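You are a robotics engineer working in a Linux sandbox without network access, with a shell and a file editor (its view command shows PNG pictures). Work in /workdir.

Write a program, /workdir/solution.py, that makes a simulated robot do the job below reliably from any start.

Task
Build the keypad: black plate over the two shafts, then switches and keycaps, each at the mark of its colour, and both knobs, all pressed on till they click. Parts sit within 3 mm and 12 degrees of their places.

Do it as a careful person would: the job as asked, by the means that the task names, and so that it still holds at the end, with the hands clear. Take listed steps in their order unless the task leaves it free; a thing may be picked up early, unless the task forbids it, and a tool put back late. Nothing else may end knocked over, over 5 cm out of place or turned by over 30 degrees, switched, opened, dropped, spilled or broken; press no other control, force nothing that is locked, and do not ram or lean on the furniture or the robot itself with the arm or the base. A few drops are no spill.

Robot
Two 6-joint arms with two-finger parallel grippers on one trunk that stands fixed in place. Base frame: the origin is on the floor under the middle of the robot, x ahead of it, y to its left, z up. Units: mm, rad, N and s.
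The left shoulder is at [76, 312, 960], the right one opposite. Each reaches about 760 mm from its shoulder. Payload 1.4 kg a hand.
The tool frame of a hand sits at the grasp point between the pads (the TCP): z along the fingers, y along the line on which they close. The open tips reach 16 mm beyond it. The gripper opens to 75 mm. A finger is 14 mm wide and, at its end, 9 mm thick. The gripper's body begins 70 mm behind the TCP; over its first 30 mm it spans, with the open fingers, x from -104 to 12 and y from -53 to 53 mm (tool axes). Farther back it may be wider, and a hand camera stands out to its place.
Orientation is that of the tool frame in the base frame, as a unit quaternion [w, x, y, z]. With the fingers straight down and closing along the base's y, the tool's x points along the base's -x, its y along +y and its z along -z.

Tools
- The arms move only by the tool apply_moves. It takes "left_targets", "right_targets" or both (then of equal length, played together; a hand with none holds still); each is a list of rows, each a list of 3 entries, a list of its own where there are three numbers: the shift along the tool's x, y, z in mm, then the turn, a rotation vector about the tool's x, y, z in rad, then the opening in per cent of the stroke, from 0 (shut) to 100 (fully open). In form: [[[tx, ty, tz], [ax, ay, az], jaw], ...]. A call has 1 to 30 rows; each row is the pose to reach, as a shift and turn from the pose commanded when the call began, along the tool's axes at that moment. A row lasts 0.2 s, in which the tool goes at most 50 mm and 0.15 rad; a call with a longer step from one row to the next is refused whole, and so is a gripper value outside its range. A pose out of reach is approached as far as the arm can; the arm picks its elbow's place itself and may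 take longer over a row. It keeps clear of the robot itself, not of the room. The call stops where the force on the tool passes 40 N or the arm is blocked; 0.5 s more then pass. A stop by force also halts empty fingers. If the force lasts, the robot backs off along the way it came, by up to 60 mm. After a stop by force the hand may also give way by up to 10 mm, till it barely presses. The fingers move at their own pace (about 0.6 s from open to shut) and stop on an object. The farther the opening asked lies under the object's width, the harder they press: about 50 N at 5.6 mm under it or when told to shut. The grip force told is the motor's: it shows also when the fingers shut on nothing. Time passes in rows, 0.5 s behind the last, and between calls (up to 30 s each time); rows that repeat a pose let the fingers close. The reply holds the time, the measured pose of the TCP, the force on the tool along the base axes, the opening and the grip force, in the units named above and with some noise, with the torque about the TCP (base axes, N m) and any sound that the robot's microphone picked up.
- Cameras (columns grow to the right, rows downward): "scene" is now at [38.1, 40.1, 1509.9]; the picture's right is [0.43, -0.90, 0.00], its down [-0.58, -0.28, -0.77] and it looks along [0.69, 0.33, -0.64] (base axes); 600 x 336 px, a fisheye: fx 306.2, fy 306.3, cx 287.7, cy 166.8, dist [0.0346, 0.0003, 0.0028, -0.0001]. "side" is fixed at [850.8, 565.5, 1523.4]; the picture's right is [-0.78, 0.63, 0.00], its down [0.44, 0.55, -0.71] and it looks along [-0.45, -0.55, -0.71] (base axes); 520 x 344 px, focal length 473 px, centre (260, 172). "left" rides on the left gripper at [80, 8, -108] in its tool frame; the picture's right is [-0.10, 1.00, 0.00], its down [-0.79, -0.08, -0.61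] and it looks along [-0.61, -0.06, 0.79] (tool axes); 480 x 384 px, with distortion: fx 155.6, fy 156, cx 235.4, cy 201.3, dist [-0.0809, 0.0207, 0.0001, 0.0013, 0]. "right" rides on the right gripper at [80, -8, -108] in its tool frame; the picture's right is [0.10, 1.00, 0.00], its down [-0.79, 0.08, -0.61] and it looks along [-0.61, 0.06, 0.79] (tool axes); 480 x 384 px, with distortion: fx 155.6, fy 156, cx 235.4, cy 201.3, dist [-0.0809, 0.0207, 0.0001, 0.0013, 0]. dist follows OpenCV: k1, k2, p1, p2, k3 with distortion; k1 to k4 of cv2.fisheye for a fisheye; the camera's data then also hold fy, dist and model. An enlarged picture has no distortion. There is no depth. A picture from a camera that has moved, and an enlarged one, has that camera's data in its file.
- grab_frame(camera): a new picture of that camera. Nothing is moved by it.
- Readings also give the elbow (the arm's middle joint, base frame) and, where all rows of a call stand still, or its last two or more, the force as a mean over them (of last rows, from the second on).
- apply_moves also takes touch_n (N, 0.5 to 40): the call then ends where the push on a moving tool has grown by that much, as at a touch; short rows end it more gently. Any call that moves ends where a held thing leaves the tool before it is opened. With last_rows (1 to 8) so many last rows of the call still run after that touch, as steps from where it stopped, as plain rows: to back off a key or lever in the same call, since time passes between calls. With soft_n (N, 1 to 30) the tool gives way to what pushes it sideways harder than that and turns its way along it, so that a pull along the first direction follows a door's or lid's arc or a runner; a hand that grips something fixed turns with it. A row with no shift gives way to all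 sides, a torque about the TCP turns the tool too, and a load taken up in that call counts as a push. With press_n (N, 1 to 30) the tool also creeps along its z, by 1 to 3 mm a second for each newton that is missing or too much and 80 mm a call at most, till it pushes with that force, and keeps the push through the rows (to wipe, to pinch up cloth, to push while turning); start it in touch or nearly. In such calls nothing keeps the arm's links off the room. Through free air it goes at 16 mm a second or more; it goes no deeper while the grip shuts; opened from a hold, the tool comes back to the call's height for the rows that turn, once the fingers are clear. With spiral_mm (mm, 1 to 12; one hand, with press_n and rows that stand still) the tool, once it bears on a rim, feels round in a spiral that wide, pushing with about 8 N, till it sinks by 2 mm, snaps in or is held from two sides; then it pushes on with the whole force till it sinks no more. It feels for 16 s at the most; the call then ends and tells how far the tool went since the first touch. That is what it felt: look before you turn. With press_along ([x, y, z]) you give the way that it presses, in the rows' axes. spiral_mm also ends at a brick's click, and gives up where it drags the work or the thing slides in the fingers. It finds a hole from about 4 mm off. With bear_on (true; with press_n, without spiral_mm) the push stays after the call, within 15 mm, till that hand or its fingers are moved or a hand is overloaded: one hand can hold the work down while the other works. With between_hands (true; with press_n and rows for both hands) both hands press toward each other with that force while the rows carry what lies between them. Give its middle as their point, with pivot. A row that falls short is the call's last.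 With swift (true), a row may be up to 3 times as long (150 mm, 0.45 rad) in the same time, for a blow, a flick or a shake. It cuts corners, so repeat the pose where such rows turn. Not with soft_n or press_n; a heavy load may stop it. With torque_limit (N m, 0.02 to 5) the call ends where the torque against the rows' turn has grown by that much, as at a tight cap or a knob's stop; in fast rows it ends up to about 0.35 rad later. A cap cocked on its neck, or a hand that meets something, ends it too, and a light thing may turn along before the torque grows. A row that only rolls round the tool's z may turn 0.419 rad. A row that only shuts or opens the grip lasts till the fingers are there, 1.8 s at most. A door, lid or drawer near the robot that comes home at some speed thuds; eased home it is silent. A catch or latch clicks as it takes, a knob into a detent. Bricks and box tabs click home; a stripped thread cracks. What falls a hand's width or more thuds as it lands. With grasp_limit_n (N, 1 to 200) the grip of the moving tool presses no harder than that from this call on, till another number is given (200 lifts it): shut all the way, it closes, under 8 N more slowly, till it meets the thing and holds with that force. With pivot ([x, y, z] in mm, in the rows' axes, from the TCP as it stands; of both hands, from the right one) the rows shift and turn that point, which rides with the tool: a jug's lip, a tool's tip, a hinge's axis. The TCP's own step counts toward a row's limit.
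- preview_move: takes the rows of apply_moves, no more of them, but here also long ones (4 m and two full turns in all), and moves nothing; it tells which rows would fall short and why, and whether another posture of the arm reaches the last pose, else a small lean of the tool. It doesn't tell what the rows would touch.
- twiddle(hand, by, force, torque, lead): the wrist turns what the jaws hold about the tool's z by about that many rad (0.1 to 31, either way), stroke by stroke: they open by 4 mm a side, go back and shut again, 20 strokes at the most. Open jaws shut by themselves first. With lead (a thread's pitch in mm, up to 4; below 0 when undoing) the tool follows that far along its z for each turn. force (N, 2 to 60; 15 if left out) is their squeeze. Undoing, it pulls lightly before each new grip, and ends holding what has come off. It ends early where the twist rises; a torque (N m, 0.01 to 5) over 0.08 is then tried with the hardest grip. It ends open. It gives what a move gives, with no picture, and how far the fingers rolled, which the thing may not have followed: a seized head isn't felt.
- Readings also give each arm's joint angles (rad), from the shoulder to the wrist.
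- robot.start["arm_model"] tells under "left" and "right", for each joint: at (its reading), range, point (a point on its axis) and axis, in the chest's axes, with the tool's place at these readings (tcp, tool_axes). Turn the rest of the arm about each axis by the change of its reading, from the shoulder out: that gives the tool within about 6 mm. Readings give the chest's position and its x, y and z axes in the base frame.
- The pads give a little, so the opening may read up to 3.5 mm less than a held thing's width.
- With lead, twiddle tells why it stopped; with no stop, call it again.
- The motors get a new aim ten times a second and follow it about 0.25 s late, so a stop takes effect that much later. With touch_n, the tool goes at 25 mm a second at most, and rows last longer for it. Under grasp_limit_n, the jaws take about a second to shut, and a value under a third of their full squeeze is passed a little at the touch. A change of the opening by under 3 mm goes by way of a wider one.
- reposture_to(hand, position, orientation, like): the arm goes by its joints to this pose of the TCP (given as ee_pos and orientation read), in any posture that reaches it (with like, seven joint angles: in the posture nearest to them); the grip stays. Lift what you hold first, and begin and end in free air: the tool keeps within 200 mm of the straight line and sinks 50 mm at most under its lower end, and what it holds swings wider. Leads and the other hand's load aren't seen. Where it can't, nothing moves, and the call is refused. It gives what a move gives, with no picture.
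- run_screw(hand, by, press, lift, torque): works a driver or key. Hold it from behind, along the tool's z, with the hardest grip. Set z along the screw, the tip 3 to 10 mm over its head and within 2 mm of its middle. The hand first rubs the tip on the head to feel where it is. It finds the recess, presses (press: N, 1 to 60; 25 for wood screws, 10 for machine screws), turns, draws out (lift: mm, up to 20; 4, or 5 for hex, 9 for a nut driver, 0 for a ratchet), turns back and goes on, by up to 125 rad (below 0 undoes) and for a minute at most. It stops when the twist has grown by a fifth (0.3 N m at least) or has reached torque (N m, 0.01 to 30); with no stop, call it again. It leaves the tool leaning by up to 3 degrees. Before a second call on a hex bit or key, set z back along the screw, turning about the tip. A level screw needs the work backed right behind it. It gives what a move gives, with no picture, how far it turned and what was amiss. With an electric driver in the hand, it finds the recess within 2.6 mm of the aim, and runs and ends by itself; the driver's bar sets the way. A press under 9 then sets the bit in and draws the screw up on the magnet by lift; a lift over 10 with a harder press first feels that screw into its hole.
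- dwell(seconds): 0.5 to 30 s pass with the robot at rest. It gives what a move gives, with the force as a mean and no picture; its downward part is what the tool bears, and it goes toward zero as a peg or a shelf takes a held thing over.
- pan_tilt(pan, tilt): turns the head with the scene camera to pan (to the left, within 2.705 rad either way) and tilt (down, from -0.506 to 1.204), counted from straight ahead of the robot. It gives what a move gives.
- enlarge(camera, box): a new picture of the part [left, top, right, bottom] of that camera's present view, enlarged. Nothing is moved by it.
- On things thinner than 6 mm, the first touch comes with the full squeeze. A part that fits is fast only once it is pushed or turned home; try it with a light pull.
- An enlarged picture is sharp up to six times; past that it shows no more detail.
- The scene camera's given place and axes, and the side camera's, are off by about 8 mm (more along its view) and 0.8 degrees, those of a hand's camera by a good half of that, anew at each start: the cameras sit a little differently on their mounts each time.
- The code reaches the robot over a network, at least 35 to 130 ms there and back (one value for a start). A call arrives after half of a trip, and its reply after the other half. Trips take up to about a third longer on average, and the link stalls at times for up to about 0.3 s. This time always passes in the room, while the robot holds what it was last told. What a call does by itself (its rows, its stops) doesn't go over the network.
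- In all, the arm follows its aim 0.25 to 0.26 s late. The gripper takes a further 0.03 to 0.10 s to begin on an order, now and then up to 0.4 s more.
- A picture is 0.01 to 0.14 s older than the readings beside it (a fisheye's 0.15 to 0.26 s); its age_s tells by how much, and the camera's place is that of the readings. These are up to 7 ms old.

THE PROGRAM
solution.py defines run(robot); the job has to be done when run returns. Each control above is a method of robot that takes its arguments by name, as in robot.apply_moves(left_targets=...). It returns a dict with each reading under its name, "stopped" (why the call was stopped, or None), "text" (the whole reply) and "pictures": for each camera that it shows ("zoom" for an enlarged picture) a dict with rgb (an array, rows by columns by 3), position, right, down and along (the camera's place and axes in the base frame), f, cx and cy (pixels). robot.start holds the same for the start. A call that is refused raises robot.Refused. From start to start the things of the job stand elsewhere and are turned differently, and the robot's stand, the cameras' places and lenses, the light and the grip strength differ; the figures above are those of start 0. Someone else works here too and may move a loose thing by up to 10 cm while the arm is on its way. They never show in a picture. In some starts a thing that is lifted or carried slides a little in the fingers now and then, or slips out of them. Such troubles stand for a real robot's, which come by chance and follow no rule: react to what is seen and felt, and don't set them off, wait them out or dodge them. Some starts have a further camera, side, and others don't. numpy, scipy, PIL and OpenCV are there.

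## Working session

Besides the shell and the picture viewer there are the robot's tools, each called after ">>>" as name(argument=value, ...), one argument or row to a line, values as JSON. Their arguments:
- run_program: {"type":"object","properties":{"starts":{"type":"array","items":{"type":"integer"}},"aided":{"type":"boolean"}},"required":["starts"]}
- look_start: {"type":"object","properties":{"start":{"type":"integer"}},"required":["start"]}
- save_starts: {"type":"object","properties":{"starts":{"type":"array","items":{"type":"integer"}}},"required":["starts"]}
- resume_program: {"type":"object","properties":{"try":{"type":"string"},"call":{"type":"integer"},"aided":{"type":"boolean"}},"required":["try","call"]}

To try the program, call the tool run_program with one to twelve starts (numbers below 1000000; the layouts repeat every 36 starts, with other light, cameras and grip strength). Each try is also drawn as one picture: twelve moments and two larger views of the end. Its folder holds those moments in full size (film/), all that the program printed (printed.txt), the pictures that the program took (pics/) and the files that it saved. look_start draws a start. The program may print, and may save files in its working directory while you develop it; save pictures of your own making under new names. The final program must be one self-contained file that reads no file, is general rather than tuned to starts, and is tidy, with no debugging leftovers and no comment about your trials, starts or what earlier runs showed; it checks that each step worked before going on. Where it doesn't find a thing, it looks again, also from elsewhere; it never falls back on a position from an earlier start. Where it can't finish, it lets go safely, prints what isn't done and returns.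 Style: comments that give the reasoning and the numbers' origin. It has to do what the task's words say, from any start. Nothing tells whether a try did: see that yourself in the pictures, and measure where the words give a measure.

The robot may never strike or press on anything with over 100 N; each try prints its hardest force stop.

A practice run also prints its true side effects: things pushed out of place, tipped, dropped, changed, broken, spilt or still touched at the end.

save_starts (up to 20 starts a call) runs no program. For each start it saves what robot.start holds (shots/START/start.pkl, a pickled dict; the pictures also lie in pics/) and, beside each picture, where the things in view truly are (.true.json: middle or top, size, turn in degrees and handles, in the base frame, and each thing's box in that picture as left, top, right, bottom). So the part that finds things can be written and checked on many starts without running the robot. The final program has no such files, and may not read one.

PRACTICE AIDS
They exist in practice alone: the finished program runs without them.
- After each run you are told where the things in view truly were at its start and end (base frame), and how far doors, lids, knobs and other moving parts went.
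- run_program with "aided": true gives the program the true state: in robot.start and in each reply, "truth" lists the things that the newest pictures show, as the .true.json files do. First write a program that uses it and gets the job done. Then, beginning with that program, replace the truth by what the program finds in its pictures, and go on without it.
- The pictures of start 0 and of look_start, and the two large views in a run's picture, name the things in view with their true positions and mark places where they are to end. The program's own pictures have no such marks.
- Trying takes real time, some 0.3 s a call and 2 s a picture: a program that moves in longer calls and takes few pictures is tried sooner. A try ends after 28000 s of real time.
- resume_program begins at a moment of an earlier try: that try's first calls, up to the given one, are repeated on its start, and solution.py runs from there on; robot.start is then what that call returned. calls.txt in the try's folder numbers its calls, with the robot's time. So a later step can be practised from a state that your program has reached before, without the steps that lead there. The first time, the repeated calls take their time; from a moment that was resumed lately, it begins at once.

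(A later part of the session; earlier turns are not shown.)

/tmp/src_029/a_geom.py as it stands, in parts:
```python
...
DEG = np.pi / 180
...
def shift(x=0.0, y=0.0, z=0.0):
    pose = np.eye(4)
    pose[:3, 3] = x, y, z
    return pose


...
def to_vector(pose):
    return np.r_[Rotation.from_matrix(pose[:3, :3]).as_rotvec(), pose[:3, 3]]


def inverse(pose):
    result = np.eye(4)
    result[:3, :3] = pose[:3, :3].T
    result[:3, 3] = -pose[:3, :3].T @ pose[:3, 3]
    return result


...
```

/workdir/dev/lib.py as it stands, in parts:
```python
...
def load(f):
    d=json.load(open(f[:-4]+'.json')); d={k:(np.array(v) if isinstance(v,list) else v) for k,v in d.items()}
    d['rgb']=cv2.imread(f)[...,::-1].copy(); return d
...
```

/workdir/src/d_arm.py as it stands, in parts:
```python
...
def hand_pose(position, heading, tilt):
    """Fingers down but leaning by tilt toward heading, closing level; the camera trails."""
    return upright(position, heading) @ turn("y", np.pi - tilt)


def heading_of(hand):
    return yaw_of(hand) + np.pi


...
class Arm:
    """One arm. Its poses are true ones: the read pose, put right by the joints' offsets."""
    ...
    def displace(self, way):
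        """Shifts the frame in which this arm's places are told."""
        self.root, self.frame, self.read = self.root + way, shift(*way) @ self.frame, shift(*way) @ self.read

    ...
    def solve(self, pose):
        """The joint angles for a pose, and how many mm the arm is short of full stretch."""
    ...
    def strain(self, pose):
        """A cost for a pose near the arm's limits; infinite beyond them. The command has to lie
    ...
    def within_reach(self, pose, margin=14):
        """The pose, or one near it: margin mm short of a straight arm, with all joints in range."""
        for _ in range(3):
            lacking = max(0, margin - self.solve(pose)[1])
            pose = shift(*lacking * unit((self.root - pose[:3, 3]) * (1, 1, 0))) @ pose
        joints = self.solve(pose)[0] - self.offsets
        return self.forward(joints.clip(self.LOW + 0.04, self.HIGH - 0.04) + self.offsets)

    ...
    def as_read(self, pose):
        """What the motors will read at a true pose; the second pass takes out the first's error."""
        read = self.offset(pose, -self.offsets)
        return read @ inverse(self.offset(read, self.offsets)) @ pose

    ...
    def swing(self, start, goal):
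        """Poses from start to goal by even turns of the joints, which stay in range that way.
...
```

```bash
cd /workdir && cat src/a_geom.py src/b_shapes.py src/e_survey.py
```

```text
"""Builds the keypad: plate, four switches, four keycaps and two knobs, in that order.

The head camera finds the things to about a centimetre. All finer work goes by the
camera on the hand: wire models of the parts are fitted to the edges in its pictures,
so a held part and its seat are measured in one frame, whatever the motors read.

Poses are 4 x 4 matrices; lengths are in mm, angles in rad, forces in N.
"""
import functools
import itertools

import cv2
import numpy as np
from scipy.ndimage import map_coordinates
from scipy.optimize import least_squares
from scipy.spatial import ConvexHull
from scipy.spatial.transform import Rotation

DEG = np.pi / 180
UP = np.array([0.0, 0.0, 1.0])


class Setback(Exception):
    """A step did not work out; the caller looks again and tries anew."""


# ------------------------------------------------------------------ poses

def shift(x=0.0, y=0.0, z=0.0):
    pose = np.eye(4)
    pose[:3, 3] = x, y, z
    return pose


def turn(axis, angle):
    i, j = {"x": (1, 2), "y": (2, 0), "z": (0, 1)}[axis]
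    pose = np.eye(4)
    pose[i, i] = pose[j, j] = np.cos(angle)
    pose[j, i], pose[i, j] = np.sin(angle), -np.sin(angle)
    return pose


def from_vector(vector):
    """The pose of a rotation vector and a shift, given as six numbers."""
    pose = shift(*vector[3:])
    pose[:3, :3] = Rotation.from_rotvec(vector[:3]).as_matrix()
    return pose


def to_vector(pose):
    return np.r_[Rotation.from_matrix(pose[:3, :3]).as_rotvec(), pose[:3, 3]]


def inverse(pose):
    result = np.eye(4)
    result[:3, :3] = pose[:3, :3].T
    result[:3, 3] = -pose[:3, :3].T @ pose[:3, 3]
    return result


def carry(pose, points):
    return np.asarray(points, float) @ pose[:3, :3].T + pose[:3, 3]


def unit(vectors):
    return vectors / (np.linalg.norm(vectors, axis=-1, keepdims=True) + 1e-12)


def wrap(angle, period=2 * np.pi):
    return (angle + period / 2) % period - period / 2


def yaw_of(pose):
    return np.arctan2(pose[1, 0], pose[0, 0])


def lean_of(pose):
    return np.arccos(np.clip(pose[2, 2], -1, 1))


def upright(position, yaw):
    return shift(*position) @ turn("z", yaw)


def level_off(pose):
    return upright(pose[:3, 3], yaw_of(pose))


def distance(first, second):
    """Between two poses, seen from above."""
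    return np.linalg.norm(first[:2, 3] - second[:2, 3])


def straight(start, goal, pace):
    """Poses on the straight way to goal, pace mm and 0.1 rad apart at the most."""
    way = to_vector(inverse(start) @ goal)
    count = int(np.ceil(max(np.linalg.norm(way[3:]) / pace, np.linalg.norm(way[:3]) / 0.1, 1e-3)))
    return [start @ from_vector(way * part) for part in np.linspace(0, 1, count + 1)[1:]]


def box_corners(low, high):
    return np.array(list(itertools.product(*zip(low, high))), float)


# ------------------------------------------------------------------ the things

COLOURS = ("red", "yellow", "green", "blue")

# Sizes as measured in enlarged pictures. The case's frame lies in its top face, in the
# middle of the row of sockets; a part's frame lies in the middle of its underside.
CASE_HEIGHT = 20.0
CASE_LOW, CASE_HIGH = (-98.0, -40.0, -CASE_HEIGHT), (98.0, 26.0, 0.0)
SOCKET_X = (-42.0, -14.0, 14.0, 42.0)
SHAFT_X = (-76.0, 76.0)
MARK_Y = -29.0
COLLAR = 4.5


class Shape:
    """Convex blocks, and points along their edges at which pictures are searched."""

    def __init__(self, glossy=False):
        self.glossy = glossy
        self.blocks, self.paints, self.corners = [], [], np.zeros((0, 3))
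        self.samples = []
        self._edges = None

    def block(self, corners, paint):
        planes = np.unique(ConvexHull(corners).equations.round(6), axis=0)
        self.blocks.append(planes)
        self.paints.append(paint)
        self.corners = np.vstack([self.corners, corners])
        return self

    def edge(self, start, end, normals, paint, step):
        """An edge of the last block. It counts where just one of its two faces shows."""
        start, end = np.array(start, float), np.array(end, float)
        count = max(1, round(np.linalg.norm(end - start) / step))
        for part in (np.arange(count) + 0.7) / (count + 0.4):
            self.samples.append((start + part * (end - start), unit(end - start), *normals,
                                 paint, len(self.blocks) - 1))

    def stack(self, levels, paint, step=1.5, x=0.0, sides=4, rims=None, ridge=False):
        """A block through level outlines (z, half length[, half width]), square or round.
        With ridge, the top's rim also counts where the wall under it shows."""
        angles = (np.arange(sides) + 0.5) * 2 * np.pi / sides
        outline = np.c_[np.cos(angles), np.sin(angles)] * (np.sqrt(2) if sides == 4 else 1)
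        rings = np.array([np.c_[outline * half + (x, 0), np.full(sides, z)] for z, *half in levels])
        self.block(rings.reshape(-1, 3), paint)
        if step is None:
            return self
        onward = np.roll(rings, -1, axis=1)
        walls = unit(np.cross((onward - rings)[:-1], rings[1:] - rings[:-1]))
        faces = [np.tile(-UP, (sides, 1)), *walls, np.tile(UP, (sides, 1))]
        for k, i in itertools.product(range(len(rings)), range(sides)):
            if rims is None or k in rims:
                self.edge(rings[k, i], onward[k, i], (faces[k][i], faces[k + 1][i]), paint, step)
            if k < len(walls):
                self.edge(rings[k, i], rings[k + 1, i], (walls[k, i - 1], walls[k, i]), paint, step)
            elif ridge:
                self.edge(rings[k, i], onward[k, i], (faces[k][i] - 0.3 * UP, -UP), "any", step)
        return self

    def patch(self, outline, paint, step, brink=False):
        """A painted area, anticlockwise, on top of the last block. At the block's brink an edge
        does not count where its wall shows as a thin strip, whose foot could be taken for it."""
        for start, end in zip(outline, np.roll(outline, -1, axis=0)):
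            outward = unit(np.cross(end - start, UP))
            self.edge(start, end, (UP, outward if brink else 0.01 * outward - UP), paint, step)
            if brink:
                self.edge(start, end, (outward - 0.3 * UP, -UP), paint, step)
        return self

    @property
    def edges(self):
        if self._edges is None:
            self._edges = [np.array(column) for column in zip(*self.samples)]
        return self._edges


def rectangle(x, y, length, width, z=0.0):
    signs = np.array([(-1, -1), (1, -1), (1, 1), (-1, 1)])
    return np.c_[signs * (length / 2, width / 2) + (x, y), np.full(4, z)]


def circle(radius, z, count=36):
    angles = np.arange(count) * 2 * np.pi / count
    return np.c_[radius * np.cos(angles), radius * np.sin(angles), np.full(count, z)]


@functools.cache
def case_shape(order, marks_only=False):
    shape = Shape().block(box_corners(CASE_LOW, CASE_HIGH), "body")
    for x, colour in zip(SOCKET_X, order):
        shape.patch(rectangle(x, MARK_Y, 19.9, 13.3, 0.3), colour, 3)
    if not marks_only:
        shape.patch(rectangle(0, -7, 196, 66), "pale", 4, brink=True)
    for x in SHAFT_X:
        shape.stack([(0.1, 4.5), (COLLAR, 4.5), (16, 3)], "steel", None, x, 8)
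    return shape


def plate_shape():
    # Its sides mirror what is near, so only the top's rims count.
    shape = Shape().stack([(0, 91.85, 17.85), (3.7, 91.85, 17.85)], "dark", 3, rims=(1,))
    for x in SOCKET_X:
        shape.patch(rectangle(x, 0, 14.8, 14.8, 3.7), "any", 2)
    return shape


def switch_shape(colour):
    shape = Shape(glossy=True).stack([(-0.2, 5.8), (1.5, 6.87), (7, 6.87)], "dark", rims=(0, 1))
    shape.stack([(7, 7.72), (13.8, 7.72), (15.4, 6.35)], colour)
    shape.stack([(15.4, 3.55), (17.3, 3.55)], "pale")
    return shape.stack([(17.3, 2.2), (20, 2.2), (21.25, 1.45)], "pale", rims=(1, 2))


def keycap_shape(colour):
    return Shape(glossy=True).stack([(0, 8.97), (6.6, 9.0), (10.9, 7.35)], colour, ridge=True)


def knob_shape():
    # Its fluted side mirrors the table, so only the top counts.
    shape = Shape().stack([(0, 11), (15, 11), (16, 10.45)], "steel", None, sides=12)
    return shape.patch(circle(10.45, 16), "pale", 2)


class Part:
    """A part, its place on the case, and where it was last seen."""

    # width: between the pads.  turns: how many ways round it fits (24 stands for any).
    # low: of the pads over its underside; a switch's plate level is 6.5 mm up its side.
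    # middle: the height of its painted patch.  depth: of its underside over the case's top
    # when home.  rim: the same when it has missed and stands on a shaft, plate or stem.
    # sunk: so far under the rim, it has surely gone in.
    KINDS = {
        # kind:   width, turns, low, middle, depth, rim, sunk
        "plate":  (36.0, 2, 0.0, 3.7, 0.0, 16.0, 8.0),
        "switch": (15.5, 4, 8.0, 11.0, -2.5, 4.0, 3.2),
        "keycap": (18.0, 4, 1.0, 5.4, 14.5, 18.75, 2.1),
        "knob":   (22.0, 24, 4.0, 16.0, 5.0, 16.0, 3.0),
    }

    def __init__(self, kind, x, paint, shape):
        self.kind, self.paint, self.shape = kind, paint, shape
        self.name = f"{paint} {kind}" if paint in COLOURS else kind
        self.width, self.turns, self.low, self.middle, depth, rim, self.sunk = self.KINDS[kind]
        self.seat, self.entry = shift(x, 0, depth), rim - depth
        self.top = shape.corners[:, 2].max()
        self.pose = None
        # Whether it was let go in its seat, and whether it is known to be fast there.
        self.placed = self.home = False

    def turned(self, pose):
        """The poses in which the part looks and fits the same."""
        return [pose @ turn("z", 2 * np.pi * k / self.turns) for k in range(self.turns)]

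    def nearest(self, pose, other):
        """Of those poses, the one that is turned most like the other."""
        if self.kind == "knob":
            return pose @ turn("z", yaw_of(inverse(pose) @ other))
        return max(self.turned(pose), key=lambda option: np.trace(inverse(option) @ other))


def keypad_parts(order):
    """The parts in the order of fitting."""
    return [Part("plate", 0, "dark", plate_shape()),
            *(Part("switch", x, colour, switch_shape(colour)) for x, colour in zip(SOCKET_X, order)),
            *(Part("keycap", x, colour, keycap_shape(colour)) for x, colour in zip(SOCKET_X, order)),
            *(Part("knob", x, "pale", knob_shape()) for x in SHAFT_X)]


# The pads are 14 mm wide and end 16 mm beyond the TCP. The hand's camera shows the fingers
# tapering to a tip 1.8 mm thick at (8, 12) in the tool's x and z; the far edge slopes.
PAD_HALF, PAD_END, PAD_THICK = 7.0, 16.0, 9.0
TIP_X, TIP_Z = 8.0, 11.9


@functools.cache
def finger_shape(opening):
    shape = Shape()
    sections = [(TIP_Z, -3.5, 1.8), (-14.6, -26, 6.4), (-49, -68, 21.5)]
    front = np.array([1.0, 0, 0])
    for side, pair in itertools.product((-1, 1), zip(sections, sections[1:])):
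        shape.block(np.vstack([box_corners((back, side * opening / 2, z),
                                           (TIP_X, side * (opening / 2 + thick), z))
                               for z, back, thick in pair]), "dark")
        start, end = (np.array([TIP_X, side * (opening / 2 + thick), z]) for z, _, thick in pair)
        shape.edge(start, end + (0 if start[2] == TIP_Z else 0.6) * (start - end),
                   (front, unit(side * np.cross(front, end - start))), "dark", 1.5)
        if start[2] == TIP_Z:
            shape.edge(start - (0, side * 1.6, 0), start - (0, side * 0.5, 0), (front, UP), "dark", 0.25)
    return shape


# ------------------------------------------------------------------ finding the things

def join(pictures):
    """One view straight down from the head, out of its enlarged pictures (1.3 px a mm)."""
    pose = shift(*pictures[0]["position"]) @ turn("z", -np.pi / 2) @ turn("x", np.pi)
    size, whole = (2000, 1060), {"f": 950.0, "cx": 1000.0, "cy": 1120.0}
    total, weight = 0.0, 1e-6

    def matrix(lens):
        return np.array([[lens["f"], 0, lens["cx"] - 0.5], [0, lens["f"], lens["cy"] - 0.5], [0, 0, 1]])

    for picture in pictures:
        warp = matrix(picture) @ camera_pose(picture)[:3, :3].T @ pose[:3, :3] @ np.linalg.inv(matrix(whole))
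        rows, columns = (np.minimum(np.arange(n), np.arange(n)[::-1]) for n in picture["rgb"].shape[:2])
        layers = np.dstack([picture["rgb"], np.minimum.outer(rows, columns)]).astype(np.float32)
        layers = cv2.warpPerspective(layers, warp, size, flags=cv2.INTER_CUBIC | cv2.WARP_INVERSE_MAP)
        inside = layers[..., 3:].clip(0)
        total, weight = total + layers[..., :3] * inside, weight + inside
    return View({**whole, "rgb": (total / weight).clip(0, 255)}, pose)


def fit_case(view, order, guess, others, lean=0.02):
    """The marks first, since no other edge can be taken for theirs; then the whole outline.
    Where the hand hides most of the marks, the outline alone does better."""
    spread = (lean, lean, 0.05, 8, 8, 8)
    pose, _ = track(case_shape(order, True), guess, [view], others, spread, (9, 5, 2.5))
    fit = track(case_shape(order), pose, [view], others, spread, (2.5, 1.2, 0.6))
    for start in (guess, pose):
        if fit[1] < 0.97:
            other = track(case_shape(order), start, [view], others, spread, (5, 4, 2.5, 1.2, 0.6))
            fit = max(fit, other, key=lambda option: option[1])
    return fit


def find_case(view, z, orders, others=(), fitted=(), lean=0.02):
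    """The case's pose and the order of its marks, or None. Any two patches may be marks; their
    spacing gives the distance, so z need only be near. Rows of four and three are tried first.
    The other shapes and the parts fitted on the case may hide some of it."""
    patches = {colour: [blob[:3, 3] for blob in view.blobs(colour, z, 40, 520)] for colour in COLOURS}
    guesses = []
    for order, (i, j) in itertools.product(orders, itertools.combinations(range(4), 2)):
        for first, second in itertools.product(patches[order[i]], patches[order[j]]):
            way = (second - first) / (SOCKET_X[j] - SOCKET_X[i])
            scale = np.linalg.norm(way)
            if 0.7 < scale < 1.4:
                count = sum(any(np.linalg.norm(first + way * (x - SOCKET_X[i]) - patch) < 5
                                for patch in patches[colour]) for x, colour in zip(SOCKET_X, order))
                pose = upright(view.eye + (first - view.eye) / scale, np.arctan2(way[1], way[0]))
                guesses.append((count + (j - i) / 4, order, pose @ shift(-SOCKET_X[i], -MARK_Y)))
    fits = [(*fit_case(view, order, pose, [*others, *((part.shape, pose @ part.seat) for part in fitted)], lean), order)
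            for _, order, pose in sorted(guesses, key=lambda guess: -guess[0])[:4]]
    pose, share, order = max(fits, key=lambda fit: fit[1], default=(None, 0, None))
    return (pose, order) if share > 0.75 else None


def recognise(view, part, blob, level, others, play=3.0):
    """Fits a part that stands upright, about level high, to a patch of its paint.
    Gives the best pose and the share of the outline that bears it out."""
    point = view.at_height(blob[:3, 3], level + part.middle) - part.middle * UP
    spread = (0.01, 0.01, 0.3, 6, 6, play)
    yaws = yaw_of(blob) + np.array([0, 30, 60] if part.turns == 4 else [0]) * DEG
    reaches = (8, 5, 3) if part.kind == "plate" else (3, 2)
    fits = [track(part.shape, upright(point, yaw), [view], others, spread, reaches) for yaw in yaws]
    pose, _ = max(fits, key=lambda fit: fit[1])
    pose, share = track(part.shape, pose, [view], others, spread, (1.5, 1, 0.6))
    if part.kind == "knob":
        # A ring has the same rim, but not the same middle.
        share *= 0.4 + 0.6 * view.painted(carry(pose, circle(2, part.middle, 8)), "pale")
    return pose, share


def patches_of(view, part, level):
    least, most = (3000, 9000) if part.kind == "plate" else (90, 750)
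    return view.blobs(part.paint, level + part.middle, least, most)
```

```bash
cd /workdir && cat src/c_vision.py; cat dev/dbg.py | head -120
```

```text
# ------------------------------------------------------------------ pictures

# The case's white under the room's warm light. The bounds below hold for a camera that shows it so.
WHITE = np.array([1.12, 1.0, 0.81])


def ramp(values, low, high):
    return np.clip((values - low) / (high - low), 0, 1)


def likeness(rgb, paint):
    """How much colours look like a paint; it falls by about 1 across that paint's edge."""
    rgb = np.asarray(rgb, np.float32)
    if paint == "any":
        return 2 * np.log(rgb.mean(-1).clip(0) + 15)
    if paint == "pale":
        # Wood and the four colours all lack one primary, white and steel do not.
        return 1.2 * np.log(rgb.min(-1).clip(0) + 15)
    if paint == "dark":
        # Low for black and for its grey sheen, high for wood even in shadow, and for white.
        return -1.5 * np.log((rgb[..., 0] - 0.6 * rgb[..., 2]).clip(0) + 12)
    hsv = cv2.cvtColor(rgb.reshape(-1, 1, 3).clip(0, 255) / 255, cv2.COLOR_RGB2HSV).reshape(rgb.shape)
    hue, saturation = (hsv[..., 0] + 60) % 360 - 60, hsv[..., 1]
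    # Hue outlasts shade and glare. The wood's is 25 to 31 degrees and the warm-lit white's
    # saturation up to 0.32, which sets the bounds for red and yellow.
    rise, fall, least = {"red": ((-30, -15), (19, 12), 0.35), "yellow": ((30, 38), (75, 62), 0.35),
                         "green": ((60, 85), (185, 165), 0.15), "blue": ((180, 200), (270, 250), 0.1)}[paint]
    return (ramp(hue, *rise) * ramp(hue, *fall) * ramp(saturation, least, least + 0.15)
            * ramp(hsv[..., 2], 0.04, 0.1))


class View:
    """An enlarged (so undistorted) picture and the pose of its camera."""

    def __init__(self, picture, pose, gains=1.0):
        self.rgb = cv2.GaussianBlur(picture["rgb"].astype(np.float32), (0, 0), 0.6) * np.float32(gains)
        self.focal = picture["f"]
        self.centre = np.array([picture["cx"], picture["cy"]]) - 0.5
        self.size = np.array(self.rgb.shape[1::-1])
        self.pose = pose
        self.mask = functools.cache(self.paint_mask)

    @property
    def eye(self):
        return self.pose[:3, 3]

    def pixels(self, points):
        local = carry(inverse(self.pose), points)
        return local[..., :2] / np.maximum(local[..., 2:], 1) * self.focal + self.centre

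    def shows(self, points, border=0):
        pixels = self.pixels(points)
        return ((pixels >= border) & (pixels <= self.size - 1 - border)).all(-1)

    def on_level(self, pixels, z):
        """Where the rays through these pixels meet the level plane at height z."""
        flat = (np.asarray(pixels, float) - self.centre) / self.focal
        rays = np.concatenate([flat, np.ones(flat.shape[:-1] + (1,))], -1) @ self.pose[:3, :3].T
        return self.eye + rays * (z - self.eye[2]) / np.minimum(rays[..., 2:], -1e-3)

    def at_height(self, points, z):
        """The points at height z that are seen in line with these."""
        return self.on_level(self.pixels(points), z)

    def colours(self, pixels):
        return np.stack([map_coordinates(self.rgb[..., k], [pixels[..., 1], pixels[..., 0]],
                                         order=1, mode="nearest") for k in range(3)], -1)

    def colour_cast(self, case, others):
        """The factors for red, green and blue that give the case's top its usual warm white."""
        points = carry(case, [(side * x, MARK_Y, 0) for x in range(60, 92, 4) for side in (-1, 1)])
        whites = self.colours(self.pixels(points[self.shows(points, 3) & in_sight(points, self.eye, others)]))
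        whites = whites[whites.max(1) < 248].clip(1)
        return WHITE * np.median(whites[:, 1:2] / whites, axis=0) if len(whites) > 3 else np.ones(3)

    def balance(self, gains):
        self.rgb *= np.float32(gains)
        self.mask.cache_clear()

    def paint_mask(self, paint):
        if paint in COLOURS:
            return likeness(self.rgb, paint) > 0.6
        # White, steel and black are greys, with a saturation under 0.48; wood's is over 0.55.
        brightest = self.rgb.max(-1)
        grey = (self.rgb.min(-1) > 0.52 * brightest) & ~self.mask("blue") & ~self.mask("green")
        if paint == "pale":
            return grey & (brightest > 0.55 * np.percentile(brightest[::4, ::4], 75))
        return grey & (brightest < 125)

    def painted(self, points, paint):
        """The share of these points at which the picture shows that paint."""
        columns, rows = self.pixels(points).round().astype(int).clip(0, self.size - 1).T
        return self.mask(paint)[rows, columns].mean()

    def blobs(self, paint, z, least, most):
        """The patches of a paint that span least to most mm2 at height z: their middles,
        with x along their length."""
        mask = cv2.morphologyEx(self.mask(paint).astype(np.uint8), cv2.MORPH_OPEN, np.ones((3, 3)))
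        found = []
        for contour in cv2.findContours(mask, cv2.RETR_LIST, cv2.CHAIN_APPROX_SIMPLE)[0]:
            hull = cv2.convexHull(contour)
            moments = cv2.moments(hull)
            if moments["m00"] < 12 or cv2.contourArea(contour, oriented=True) > 0:
                continue
            point = self.on_level(np.array([moments["m10"], moments["m01"]]) / moments["m00"], z)
            sight = point - self.eye
            depth = sight @ self.pose[:3, 2]
            pixel_area = (depth / self.focal) ** 2 * depth / np.linalg.norm(sight)
            if least < (moments["m00"] + cv2.arcLength(hull, True) / 2) * pixel_area < most:
                centre, sides, angle = cv2.minAreaRect(self.on_level(hull, z)[:, 0, :2].astype(np.float32))
                if max(sides) > 100:
                    # Perspective draws a long patch's centroid toward the camera.
                    point[:2] = centre
                found.append(upright(point, (angle + 90 * (sides[1] > sides[0])) * DEG))
        return found


def crossings(planes, starts, ways):
    """The stretch (first, last) of each line start + t * way that lies in a convex block."""
    heights = starts @ planes[:, :3].T + planes[:, 3]
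    slopes = ways @ planes[:, :3].T
    times = -heights / np.where(abs(slopes) < 1e-9, 1e-9, slopes)
    entering = slopes < -1e-9
    return np.where(entering, times, -np.inf).max(1), np.where(entering, np.inf, times).min(1)


def in_sight(points, eye, others):
    """Which of the points none of the other shapes hides."""
    clear = np.ones(len(points), bool)
    for shape, pose in others:
        starts = carry(inverse(pose), points)
        ways = unit(carry(inverse(pose), eye) - starts)
        for planes in shape.blocks:
            enter, leave = crossings(planes, starts, ways)
            clear &= leave < np.maximum(enter, 1.0)
    return clear


def outline(shape, pose, view, others):
    """The shape's edge points that the view should show, and the outward direction at each."""
    points, tangents, first, second, paints, owners = shape.edges
    eye = carry(inverse(pose), view.eye)
    sights = unit(eye - points)
    chosen = np.flatnonzero((((sights * first).sum(1) > 0) != ((sights * second).sum(1) > 0))
                            & view.shows(carry(pose, points), 4))
    outward = unit(np.cross(tangents[chosen], sights[chosen]))
    outward *= np.sign((outward * (first + second)[chosen]).sum(1))[:, None]
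    clear = np.ones(len(chosen), bool)
    for other, other_pose in [(shape, pose), *others]:
        relative = inverse(other_pose) @ pose
        for side in (-0.7, 0.7):
            starts = carry(relative, points[chosen] + side * outward)
            ways = unit(carry(relative, eye) - starts)
            for k, (planes, paint) in enumerate(zip(other.blocks, other.paints)):
                enter, leave = crossings(planes, starts, ways)
                hit = (enter < leave) & ~((other_pose is pose) & (owners[chosen] == k))
                # Hidden behind that block, or lost against it for having the same paint.
                clear &= ~(hit & ((leave > 1.0) | ((side > 0) & (paints[chosen] == paint))))
    return chosen[clear], outward[clear]


def find_edges(shape, pose, view, others, reach):
    """Seeks each outline point's edge within reach (mm) across it.

    Gives the points (shape's frame), the normals of the planes through the camera and the
    edges found (base frame), each point's mm per pixel, and how distinct its edge is."""
    chosen, outward = outline(shape, pose, view, others)
    points, tangents, paints = shape.edges[0][chosen], shape.edges[1][chosen], shape.edges[4][chosen]
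    if not len(chosen):
        return points, points, np.zeros(0), np.zeros(0)
    pixels = view.pixels(carry(pose, points))
    along = unit(view.pixels(carry(pose, points + 0.1 * tangents)) - pixels)
    across = along[:, ::-1] * (1, -1)
    across *= np.sign((across * (view.pixels(carry(pose, points + 0.1 * outward)) - pixels)).sum(1))[:, None]
    scales = (carry(pose, points) - view.eye) @ view.pose[:3, 2] / view.focal
    limits = np.maximum(reach / scales, 2.0)
    steps = np.arange(-np.ceil(limits.max()) - 4, np.ceil(limits.max()) + 4.1, 0.5)
    lines = pixels[:, None] + across[:, None] * steps[:, None]
    profiles = np.mean([view.colours(lines + k * along[:, None]) for k in (-1.5, 0, 1.5)], 0)
    likes = np.zeros(profiles.shape[:2])
    for paint in set(paints):
        likes[paints == paint] = likeness(profiles[paints == paint], paint)
    falls, middles = likes[:, 4:-12] - likes[:, 12:-4], steps[8:-8]
    falls[paints == "any"] = abs(falls[paints == "any"])
    if shape.glossy:
        # A face that mirrors something loses its paint; then any sharp change counts, but less.
        logs = np.log(profiles.clip(0) + 15)
        change = np.linalg.norm(logs[:, 4:-12] - logs[:, 12:-4], axis=-1)
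        falls = np.where(falls > -0.2, np.maximum(falls, 0.55 * np.tanh(1.8 * change - 0.15)), falls)
    nearness = 1 - 0.4 * (middles / limits[:, None]) ** 2
    best = np.where(nearness >= 0.6, np.tanh(1.3 * falls) * nearness, -9).argmax(1)
    rows = np.arange(len(best))[:, None]
    # The edge lies where the colour changes fastest; that is free of the paints' thresholds.
    window = best[:, None] + 8 + np.arange(-4, 5)
    contrast = unit(profiles[rows, window[:, :1] - 1] - profiles[rows, window[:, -1:] + 1])
    slopes = ((profiles[rows, window - 1] - profiles[rows, window + 1]) * contrast).sum(-1)
    weights = (slopes - 0.5 * slopes.max(1, keepdims=True)).clip(1e-6)
    found = pixels + across * ((steps[window] * weights).sum(1) / weights.sum(1))[:, None]
    rays = np.c_[(found - view.centre) / view.focal, np.ones(len(found))]
    normals = unit(np.cross(rays, np.c_[along, np.zeros(len(found))])) @ view.pose[:3, :3].T
    return points, normals, scales, ramp(falls[rows[:, 0], best], 0.12, 0.45)


def track(shape, guess, views, others, spread, reaches):
    """Fits a shape's pose to the views' edges, searching ever more narrowly.

    spread is how far the guess may be off (three turns, three shifts, in the shape's frame).
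    Gives the pose and the share of the outline that then lies on edges."""
    pose, share = guess, 0.0
    stiffness = 1 / np.asarray(spread, float) ** 2
    for reach in reaches:
        found = [find_edges(shape, pose, view, others, reach) for view in views]
        points, normals, scales, distinct = (np.concatenate(column) for column in zip(*found))
        if len(points) < 8:
            return pose, 0.0
        eyes = np.concatenate([np.tile(view.eye, (len(edges[0]), 1)) for view, edges in zip(views, found)])
        # Neighbouring points err alike, so each is trusted to 0.25 mm or a pixel only.
        noise = np.hypot(0.25, scales)
        for _ in range(5):
            misses = ((carry(pose, points) - eyes) * normals).sum(1)
            local = normals @ pose[:3, :3]
            slopes = np.c_[np.cross(points, local), local]
            weights = distinct / noise ** 2 / (1 + (misses / np.maximum(reach / 3, 0.7 * scales)) ** 2)
            step = np.linalg.solve(slopes.T * weights @ slopes + np.diag(stiffness),
                                   -slopes.T @ (weights * misses) - stiffness * to_vector(inverse(guess) @ pose))
            pose = pose @ from_vector(step)
        share = np.mean(distinct * (abs(misses) < np.maximum(0.35, scales)))
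    return pose, share



import pickle, time
np.set_printoptions(precision=2, suppress=True, linewidth=200)
_count = {"n": 0, "img": 0}
def log(*a, end="\n"):
    if not a[0].startswith("     miss") and _count.get("open"): print(file=open("log.txt", "a"))
    _count["open"] = end == ""
    a = [round(float(x), 2) if isinstance(x, (float, np.floating)) else x for x in a]
    print(*a, end=end, file=open("log.txt", "a"))
def remarks(r):
    print(r["text"], "\n", file=open("texts.txt", "a"))
    ex = {a: b for a, b in r.items() if not any(a.endswith(e) for e in ("_pos", "orientation", "_force", "torque", "width", "angles", "elbow", "position", "axes", "tilt", "truth", "pictures", "text", "clock", "mean force", "z of")) and b is not None}
    return f"t={r['clock']} " + (str(ex) if ex else "")
def pv(T):
    v = to_vector(T); return f"{v[3:]} {v[:3] / DEG}"
def sketch(view, shape, pose, others=(), txt="", sc=1):
    im = cv2.resize(view.rgb.clip(0, 255).astype(np.uint8)[..., ::-1], None, fx=sc, fy=sc, interpolation=cv2.INTER_CUBIC); im = (255 * (im / 255) ** .75).astype(np.uint8)
    P, N, S, D = find_edges(shape, pose, view, others, .7)
    W = carry(pose, P); m = ((W - view.eye) * N).sum(1)
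    for w, n, mm, d in zip(W, N, m, D):
        u = (view.pixels(w) + .5) * sc; cv2.circle(im, tuple(u.astype(int).tolist()), 1, (255, 255, 0), -1)
        if d > .3:
            u = (view.pixels(w - n * mm) + .5) * sc; cv2.circle(im, tuple(u.astype(int).tolist()), 1, (255, 0, 255) if abs(mm) > .3 else (0, 255, 0), -1)
    cv2.putText(im, txt, (2, 14), 0, .55, (255, 255, 255), 1)
    _count["img"] += 1
    cv2.imwrite("fit_%03d.jpg" % _count["img"], im)
    return _count["img"]
def keep(name, x):
    with open(name + ".pkl", "ab") as f: pickle.dump(x, f)
def show_map(bench, view):
    im = view.rgb.clip(0, 255).astype(np.uint8)[..., ::-1].copy()
    m = bench.clutter[1] < -1.5; im[m] = im[m] // 2 + np.array([100, 0, 100], np.uint8)
    for p in bench.parts:
        if p.pose is not None and not p.home:
            u = view.pixels(p.pose[:3, 3]).astype(int).tolist(); cv2.putText(im, p.name, (u[0] + 12, u[1]), 0, .6, (255, 255, 255), 1); cv2.circle(im, tuple(u), 2, (0, 255, 255), -1)
    _count["img"] += 1
    cv2.imwrite("fit_%03d.jpg" % _count["img"], im[100:, 100:-100]); log("map", _count["img"])

def _named(make):
    def made(*a):
        shape = make(*a); shape.made = (make.__name__, a); return shape
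    return made
case_shape, plate_shape, switch_shape, keycap_shape, knob_shape, finger_shape = map(_named, (case_shape, plate_shape, switch_shape, keycap_shape, knob_shape, finger_shape))
_view_init = View.__init__
def _init(self, picture, pose, gains=1.0):
    _view_init(self, picture, pose, gains); self.picture = picture; self.gains = gains
View.__init__ = _init
def dump(name, view, shape, guess, others):
    p = view.picture
    keep("views", dict(n=_count["img"], name=name, jpg=cv2.imencode(".jpg", p["rgb"][..., ::-1], [1, 97, cv2.IMWRITE_JPEG_SAMPLING_FACTOR, cv2.IMWRITE_JPEG_SAMPLING_FACTOR_444])[1], f=p["f"], cx=p["cx"], cy=p["cy"], pose=view.pose, gains=view.gains, shape=shape.made, guess=guess, others=[(s.made, T) for s, T in others]))
    return ""

def note_truth(reply):
    if reply.get("truth"): _count.setdefault("truth", {}).update({t["name"] + (str(round(t["centre"][1] / 60)) if "knob" in t["name"] else ""): t for t in reply["truth"]})
def true_of(part):
    return " ".join(f"T{[int(v) for v in t['centre']]}t{t.get('tilt')}" for n, t in _count.get("truth", {}).items() if all(w in t["name"].split() for w in part.name.split()) and n != "plate rest" and (part.kind != "switch" or "plate" not in n))
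```

```bash
cd /workdir && cat dev/lib.py | head -60; tail -12 runs/031_start127/log.txt | cut -c1-220; tail -5 runs/031_start127/printed.txt; tail -3 runs/031_start127/calls.txt | cut -c1-200; tail -12 runs/031_start127/texts.txt | cut -c1-700
```

```text
import glob,json,pickle,os
for _f in sorted(glob.glob('/workdir/src/[a-y]_*.py')): exec(compile(open(_f).read(),_f,'exec'))
np.set_printoptions(precision=2,suppress=True,linewidth=160)
def load(f):
    d=json.load(open(f[:-4]+'.json')); d={k:(np.array(v) if isinstance(v,list) else v) for k,v in d.items()}
    d['rgb']=cv2.imread(f)[...,::-1].copy(); return d
def campose(p):
    T=shift(*p['position']); T[:3,:3]=Rotation.from_matrix(np.array([p['right'],p['down'],p['along']]).T).as_matrix(); return T
def draw(view,shape,pose,others=(),crop=None,sc=3,txt=''):
    im=cv2.resize(view.rgb.clip(0,255).astype(np.uint8)[...,::-1],None,fx=sc,fy=sc,interpolation=cv2.INTER_CUBIC); im=(255*(im/255)**.75).astype(np.uint8)
    P,N,S,D=find_edges(shape,pose,view,others,.7)
    W=carry(pose,P); m=((W-view.eye)*N).sum(1)
    for w,n,mm,d in zip(W,N,m,D):
        u=(view.pixels(w)+.5)*sc; cv2.circle(im,tuple(u.astype(int).tolist()),1,(255,255,0),-1)
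        if d>.3: u=(view.pixels(w-n*mm)+.5)*sc; cv2.circle(im,tuple(u.astype(int).tolist()),1,(255,0,255) if abs(mm)>.3 else (0,255,0),-1)
    if crop:
        c=(view.pixels(carry(pose,shape.corners.mean(0)))*sc).astype(int); im=np.pad(im,((crop,crop),(crop,crop),(0,0))); c=np.clip(c,0,np.array(im.shape[1::-1])-2*crop); im=im[c[1]:c[1]+2*crop,c[0]:c[0]+2*crop].copy()
    cv2.putText(im,txt,(2,12),0,.45,(255,255,255),1)
    return im
def mont(ims,n,f='/workdir/dev/a.png'):
    H=max(i.shape[0] for i in ims);W=max(i.shape[1] for i in ims)
    ims=[np.pad(i,((0,H-i.shape[0]),(0,W-i.shape[1]),(0,0))) for i in ims]
    while len(ims)%n: ims.append(np.zeros_like(ims[0]))
    cv2.imwrite(f,np.vstack([np.hstack(ims[i:i+n]) for i in range(0,len(ims),n)]))
def fit_shapes(make,x0,steps,prior,iters=6,reach=.7,verbose=True):
    """make(x)-> list of (shape,pose,view,others); Gauss-Newton with edge planes held fixed"""
    x=np.array(x0,float); steps=np.array(steps,float); prior=np.array(prior,float)
    for it in range(iters):
        items=make(x); data=[]
        for sh,T,v,o in items:
            ch,_=outline(sh,T,v,o); P,N,S,D=find_edges(sh,T,v,o,reach); data.append((ch,N,S,D,len(sh.edges[0])))
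        def res(x):
            out=[]
            for (sh,T,v,o),(ch,N,S,D,n) in zip(make(x),data):
                if len(sh.edges[0])!=n: return None
                out.append(((carry(T,sh.edges[0][ch])-v.eye)*N).sum(1))
            return np.concatenate(out)
        r=res(x); D=np.concatenate([d[3] for d in data]); J=[]
        for k in range(len(x)):
            for sg in(1,-1):
                y=x.copy(); y[k]+=sg*steps[k]; rr=res(y)
                if rr is not None: J.append((rr-r)/(sg*steps[k])); break
            else: J.append(0*r)
        J=np.array(J).T; w=D/(1+(r/.15)**2)/.2**2
        H=J.T*w@J+np.diag(1/prior**2)
        x=x+np.linalg.solve(H,-J.T@(w*r)-(x-x0)/prior**2)
        if verbose: print(it,np.sqrt(np.average(r**2,weights=w)).round(3),np.mean(D*(abs(r)<.25)).round(2))
    return x,np.sqrt(np.diag(np.linalg.inv(H)))
  call left 29 at [ 605.25  117.89 1055.89] F [-1.1  1.3  0.2] 24.0 t=430.9      miss [-2.37 -0.59  1.52] [-0.11 -0.06  0.17]
  call left 10 at [632.18 107.1  853.86] F [ 0.3 -0.4  1.1] 24.0 t=433.5      miss [ 1.46 -3.75  5.17] [-0.15 -0.31 -0.2 ]
not spotted yellow switch [(np.float64(0.22), '[830.1 208.3 761.2] [-0.14 -0.02 20.  ]'), (np.float64(0.52), '[638.4  115.29 759.5 ] [ 0.7  -0.57  2.57]')] 73
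spot yellow switch [641.93 116.39 757.81] [  0.09   0.01 174.29] off [ 3.8   4.94 -2.12] [np.float64(0.63)] 74
  call left 7 at [634.75 116.58 803.11] F [ 0.9 -0.6  0.4] 24.0 t=437.3      miss [ 0.25 -0.54 -0.44] [ 0.29 -0.19 -0.39]
part yellow switch [641.1  114.36 759.04] [-0.03 -0.13 -9.18] moved [-0.63 -2.09  1.23] [-0.02 -0.14 -3.46] 0.38 75 
  take error [  1.45   0.95 -19.82]
  call left 5 at [633.67 117.38 783.25] F [-2.5  0.5  0.4] 24.0 t=439.2      miss [-0.04  1.84  0.43] [0.18 0.15 0.2 ]
  take error [-0.34  1.79 -0.43]
  call left 4 at [634.49 116.78 784.12] F [-0.8 -0.1  1. ] 14.3 t=440.8 
held0 [14.48  0.01 21.62] [   0.02 -130.78    0.05]
  call left 5 at [631.3  118.3  845.42] F [-0.6  0.  -1. ] 13.9 t=444.1      miss [ -3.07   1.48 -10.12] [-0.26  1.15  0.06]
Setback: the right arm stopped: stopped in row 5 (right hand): the held thing left the tool; the commanded pose is now the measured one.
Setback: the fingers do not get round the yellow switch.
Setback: the left arm stopped: stopped in row 14 (left hand): the held thing left the tool; the commanded pose is now the measured one.
Setback: the yellow switch was lost from sight.
Setback: the yellow switch was lost from sight.
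236 439.2 s apply_moves
237 440.8 s apply_moves
238 444.1 s apply_moves
right_orientation: [0.06, 0.625, 0.778, -0.041]
right_wrist_force: [0.5, -0.3, -0.1]
right_wrist_torque: [-0.01, 0.0, 0.01]
right_grip_width: 0.0
right_finger_force: 42.0
right_joint angles: [-1.333, 0.188, 0.0, 1.323, 1.485, 1.562, 0.021]
right_elbow: [73.1, -370.0, 1219.2]
left joints allow a turn about the tool's z of: [2.094, -1.92]
chest position: [0.0, -0.0, 959.8]
chest axes: [[1.0, 0.0, 0.0], [0.0, 1.0, 0.0], [0.0, 0.0, 1.0]]
head pan, tilt: [0.0, 1.1] 
```

```bash
cd /workdir && cat dev/t19.py | head -50; cat dev/kin.py | head -40; cat dev/ed.py; cat dev/build.py; ls dev; ls runs | tail -20
```

```text
exec(open('/workdir/dev/lib.py').read())
import sys,time; sys.path.insert(0,'dev'); from kin import truth
msgs=[]
def log(*a,**k): msgs.append(a)
def pv(T): return 'lean%.0f'%(np.arcsin(T[2,1])/DEG)
class Rb: pass
Arm.allowed=lambda *a:True
for s in map(int,sys.argv[1:]) if sys.argv[1:] else range(36):
    rb=Rb(); rb.start=pickle.load(open(f'shots/{s}/start.pkl','rb')); arms=[Arm(rb,'left'),Arm(rb,'right')]
    T=truth(s); c=[t for t in T if t['name']=='keypad case'][0]
    b=Bench(upright([*c['centre'][:2],780],c['yaw']*DEG)@shift(0,7),COLOURS); used=[]
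    for p in b.parts:
        t=[t for t in T if all(w in t['name'].split() for w in p.name.split()) and t['name']!='plate rest' and t not in used and (p.kind!='switch' or 'plate' not in t['name'])][0]; used.append(t)
        p.pose=upright([*t['centre'][:2],t['foot_top_z'][0]],t['yaw']*DEG)
    b.rest=b.plate.pose; b.ground=np.array([b.case[:2,3],*[p.pose[:2,3] for p in b.parts]],np.float32)
    o='%2d '%s; t0=time.time()
    for p in b.parts:
        o+=' '+p.kind[:2]+':'
        try:
            for k in range(3):
                pl=Planner(b,arms,p,[]); arm,hand,seat=pl.plan(); m=msgs[-1]
                o+='%s%d'%(arm.hand[0].upper(),round(tilt_of(hand)/DEG))
                sl=arm.solve(hand)[1]; o+='s%.0f'%sl if sl<17 else ''
                if seat is not None:
                    sl=arm.solve(b.case@seat@inverse(p.nearest(p.pose,turn('z',heading_of(hand))))@hand)[1]; o+='S%.0f'%sl if sl<17 else ''
                    if p.kind=='plate': o+='[%s %.0f %.1f]'%(m[7].strip(),m[8],m[9])
                    o+=('|' if abs(np.sin(yaw_of(seat)))>.7 and p.kind!='knob' else '')+('(%.0f)'%m[4] if m[4]>2.5 else ''); break
                held=inverse(hand)@p.pose; p.pose=pl.lay_down(arm,held)[1]@held; o+=('(%.0f)'%m[4] if m[4]>3 else '')+'>'
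        except Setback as e: o+='FAIL'
        p.home=p.placed=True
    print(o,'%.0fs'%(time.time()-t0),flush=True)
import numpy as np, pickle, json, glob
from scipy.spatial.transform import Rotation as Rot
def Rz(a): c,s=np.cos(a),np.sin(a); return np.array([[c,-s,0],[s,c,0],[0,0,1.]])
def Ry(a): c,s=np.cos(a),np.sin(a); return np.array([[c,0,s],[0,1,0],[-s,0,c]])
def toolR(head,tilt): return Rz(head)@Ry(-tilt)@np.diag([-1.,1,-1])
def fk(m,q):
    R=np.eye(3);t=np.zeros(3)
    for a,p,q0,qq in zip(m['axis'],m['point'],m['at'],q):
        a=np.array(a);p=np.array(p)
        if not a.any(): continue
        Q=Rot.from_rotvec(a/np.linalg.norm(a)*(qq-q0)).as_matrix()
        t=t+R@(p-Q@p);R=R@Q
    return R@np.array(m['tcp'])+t+[0,0,960],R@np.array(m['tool_axes']).T
def ik(side,p,R):
    b=np.array([60,300*side,960.])
    W=p-166.6*R[:,2]-44*R[:,0]-b
    az=np.arctan2(W[1],W[0]); e=np.array([np.cos(az),np.sin(az),0]); n=np.array([-e[1],e[0],0])
    z=R[:,2]; yaw=np.arcsin(z@n); ang=np.arctan2(z@e,z[2])%(2*np.pi)
    u=np.array([np.sin(ang),np.cos(ang)])
    w=np.array([W@e-20,W[2]])-73.6*u
    d=np.linalg.norm(w); L1,L2=264,252.3
    slack=L1+L2-d
    c=np.clip((d*d-L1*L1-L2*L2)/(2*L1*L2),-1,1); el=np.arccos(c)
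    q1=np.arctan2(w[0],w[1])-np.arctan2(L2*np.sin(el),L1+L2*np.cos(el))
    q3=el+.2402;q4=ang-q1-q3
    a5=np.cos(ang)*e-np.sin(ang)*np.array([0,0,1.])
    roll=np.arctan2(np.cross(a5,R[:,0])@z,a5@R[:,0])
    return np.array([az,q1,q3,q4,yaw,roll]),slack
def truth(s):
    T={}
    for f in glob.glob(f'/workdir/shots/{s}/pics/*.true.json'):
        for t in json.load(open(f))['things']: T[(t['name'],tuple(t['centre']))]=t
    return list(T.values())
if __name__=='__main__':
    d=pickle.load(open('shots/0/start.pkl','rb'))
    for h,sd in(('left',1),('right',-1)):
      for q in ([0.159, 0.946, 0.0, 0.942, 1.258, 1.573, 0.161],[.3,.5,0,1.2,.7,1.2,1.]):
        p,R=fk(d['arm_model'][h],q); print(h,q,p.round(1),ik(sd,p,R))
    def mint(sd,p,heads,ext=10,hov=25):
        for t in range(0,60,1):
def sub(f,a,b,n=1):
    f='/workdir/src/'+[x for x in __import__('os').listdir('/workdir/src') if x.startswith(f)][0] if len(f)==1 else f
    s=open(f).read(); assert s.count(a)>=1,(f,a); assert n==0 or s.count(a)==1,('many',f,a)
    open(f,'w').write(s.replace(a,b))
def between(f,a,b,new):
    "replace from the start of a up to (not including) b"
    f='/workdir/src/'+[x for x in __import__('os').listdir('/workdir/src') if x.startswith(f)][0]
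    s=open(f).read(); i=s.index(a); j=s.index(b,i+1) if b else len(s)
    open(f,'w').write(s[:i]+new+s[j:])
import sys,glob,re
# python3 dev/build.py [final] [extra files...]
final='final' in sys.argv
extra=[a for a in sys.argv[1:] if a!='final']
src=''.join(open(f).read() for f in sorted(glob.glob('/workdir/src/[a-y]_*.py')))
if final:
    src=''.join(l for l in src.splitlines(True) if '# DBG' not in l)
else:
    src+=open('/workdir/dev/dbg.py').read()
for e in extra: src+='\n\n'+open(e).read()
open('/workdir/solution.py','w').write(src)
compile(src,'solution.py','exec')
print(len(src.splitlines()),'lines')
a.png
b.png
base.py
base2.py
build.py
dbg.py
ed.py
kin.py
lg.sh
lib.py
m.py
m_scene.png
m_side.png
mont.py
plot.py
poses.pkl
rp.py
s.sh
t1.py
t10.py
t11.pkl
t11.py
t12.py
t13.py
t14.py
t15.py
t16.py
t17.py
t18.py
t19.py
t2.py
t20.py
t21.py
t22.py
t23.py
t24.py
t25.py
t26.py
t27.py
t28.py
t29.py
t3.py
t30.py
t31.py
t32.py
t33.py
t34.py
t4.py
t5.py
t6.py
t7.py
t8.py
t9.py
tab.py
util.py
x1.py
x10.py
x2.py
x3.py
x4.py
x5.py
x6.py
x7.py
x8.py
x9.py
029_start63
029_start65
030_start45
030_start48
030_start49
030_start65
030_start72
030_start96
031_start109
031_start116
031_start118
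031_start121
031_start122
031_start123
031_start124
031_start126
031_start127
031_start131
031_start134
031_start138
```

```bash
cd /workdir && grep -E "^cal|^zeroing|^displace|^plan" runs/031_start127/log.txt | cut -c1-200 | tail -22; tail -42 runs/031_start127/texts.txt | head -14 | cut -c1-600
```

```text
cal [-0.08  0.1   0.48  1.01 -0.44 -2.26] [533.43 -44.54 779.19] -129.38 [-0.06  0.17  0.04] 1.22 0.47
cal [-0.09  0.07  0.47  0.99 -0.49 -2.35] [533.77 -44.77 779.48] -129.29 [-0.07  0.23  0.01] 1.16 0.56
zeroing [6.82 4.75 0.96] gains [0.97 1.   1.04] known [ 7.   -9.63  4.97]
displace [6.82 4.75 0.96] [540.59 -40.02 780.44]
plan plate right 22.03 0.8 seat 0.65 [0. 0. 0.] [  0.   0. 180.] -3.08 0.0
plan plate right 28.04 2.16 seat 0.66 [0. 0. 0.] [  0.   0. 180.] 41.02 1.12
plan press plate right 22.0 28.54
plan red switch left 32.97 3.17 seat 2.32 [-42.    0.   -2.5] [ 0.  0. 90.] -4.71 0.0
cal [ 0.04 -0.08 -0.    0.77  1.2   0.78] [538.71 -38.19 782.46] -129.17 [-0.04 -0.02  0.02] 0.2 0.03
cal [0.01 0.22 0.27 0.45 1.08 0.83] [538.43 -39.51 779.34] -129.14 [-0.06 -0.11  0.03] 0.88 0.2
cal [0.   0.18 0.23 0.59 1.29 0.74] [538.33 -39.04 779.91] -129.13 [ 0.13 -0.1   0.05] 0.81 0.23
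cal [-0.02  0.2   0.25  0.59  1.44  0.78] [538.61 -38.5  779.75] -129.14 [ 0.21 -0.17  0.04] 0.91 0.25
cal [-0.07  0.31  0.25  0.5   1.47  0.69] [538.74 -38.9  778.79] -129.09 [ 0.24 -0.16  0.04] 0.94 0.27
cal [-0.03  0.38  0.26  0.47  1.45  0.78] [538.79 -38.88 778.33] -129.12 [ 0.24 -0.19  0.05] 1.01 0.3
zeroing [ 3.63 -5.29  2.19] gains [0.96 1.   1.03] known [-1.43  4.19  0.87]
displace [ 2.2  -1.1   3.06] [540.99 -39.98 781.39]
plan red switch left 32.97 3.01 seat 2.32 [-42.    0.   -2.5] [ 0.  0. 90.] -4.71 0.0
plan relay yellow switch left 51.85 5.43 direct 14.72
plan relay yellow switch left 53.89 6.54 direct 16.19
plan yellow switch left 33.05 4.6 seat 3.23 [-14.    0.   -2.5] [ 0.  0. 90.] -4.71 0.0
plan yellow switch left 33.05 6.1 seat 3.23 [-14.    0.   -2.5] [ 0.  0. 90.] -4.71 0.0
plan relay yellow switch left 49.05 2.03 direct 7.6
left_mean force: [-0.21, -0.33, 0.89]
left_wrist_torque: [-0.02, -0.03, 0.01]
left_grip_width: 14.3
left_finger_force: 54.3
left_joint angles: [0.335, 0.962, 0.0, 1.414, -0.105, 1.674, 0.126]
left_elbow: [281.8, 222.1, 1112.4]
right_ee_pos: [132.8, -593.0, 1049.6]
right_orientation: [0.06, 0.625, 0.778, -0.041]
right_wrist_force: [-0.5, -0.1, 0.9]
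right_mean force: [0.13, -0.1, 0.18]
right_wrist_torque: [0.01, 0.01, 0.02]
right_grip_width: 0.0
right_finger_force: 42.2
right_joint angles: [-1.333, 0.188, 0.0, 1.323, 1.485, 1.562, 0.021]
```

```bash
cd /workdir && cat > dev/t35.py <<'E'
exec(open('/workdir/dev/lib.py').read())
import sys,time,signal
def log(*a,**k): pass
class Rb: pass
rb=Rb(); rb.start=pickle.load(open('shots/19/start.pkl','rb')); arm=Arm(rb,'left')
arm.offsets=np.array([-0.03,0.38,0.26,0.47,1.45,0.78])*DEG; arm.displace(np.array([2.2,-1.1,3.06]))
start=hand_pose((631.3,118.3,845.4),-9*DEG,49*DEG)
rng=np.random.default_rng(0)
class TO(Exception): pass
def h(*a): raise TO()
signal.signal(signal.SIGALRM,h)
n=bad=0;mx=0
t0=time.time()
while time.time()-t0<90:
    goal=hand_pose((rng.uniform(250,650),rng.uniform(-300,500),785),rng.uniform(-np.pi,np.pi),49*DEG)
    if arm.strain(goal)==np.inf: continue
    fall=arm.within_reach(shift(z=70)@arm.within_reach(goal)); n+=1
    signal.alarm(3)
    try: mx=max(mx,len(arm.swing(start,fall)))
    except TO: bad+=1; print('bad',goal[:3,3],heading_of(goal)/DEG,arm.solve(fall),arm.solve(arm.as_read(fall)), to_vector(inverse(arm.as_read(fall))@fall))
    signal.alarm(0)
print(n,bad,mx)
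E
python3 dev/t35.py | tail -20
```

```text
1105 0 32
```

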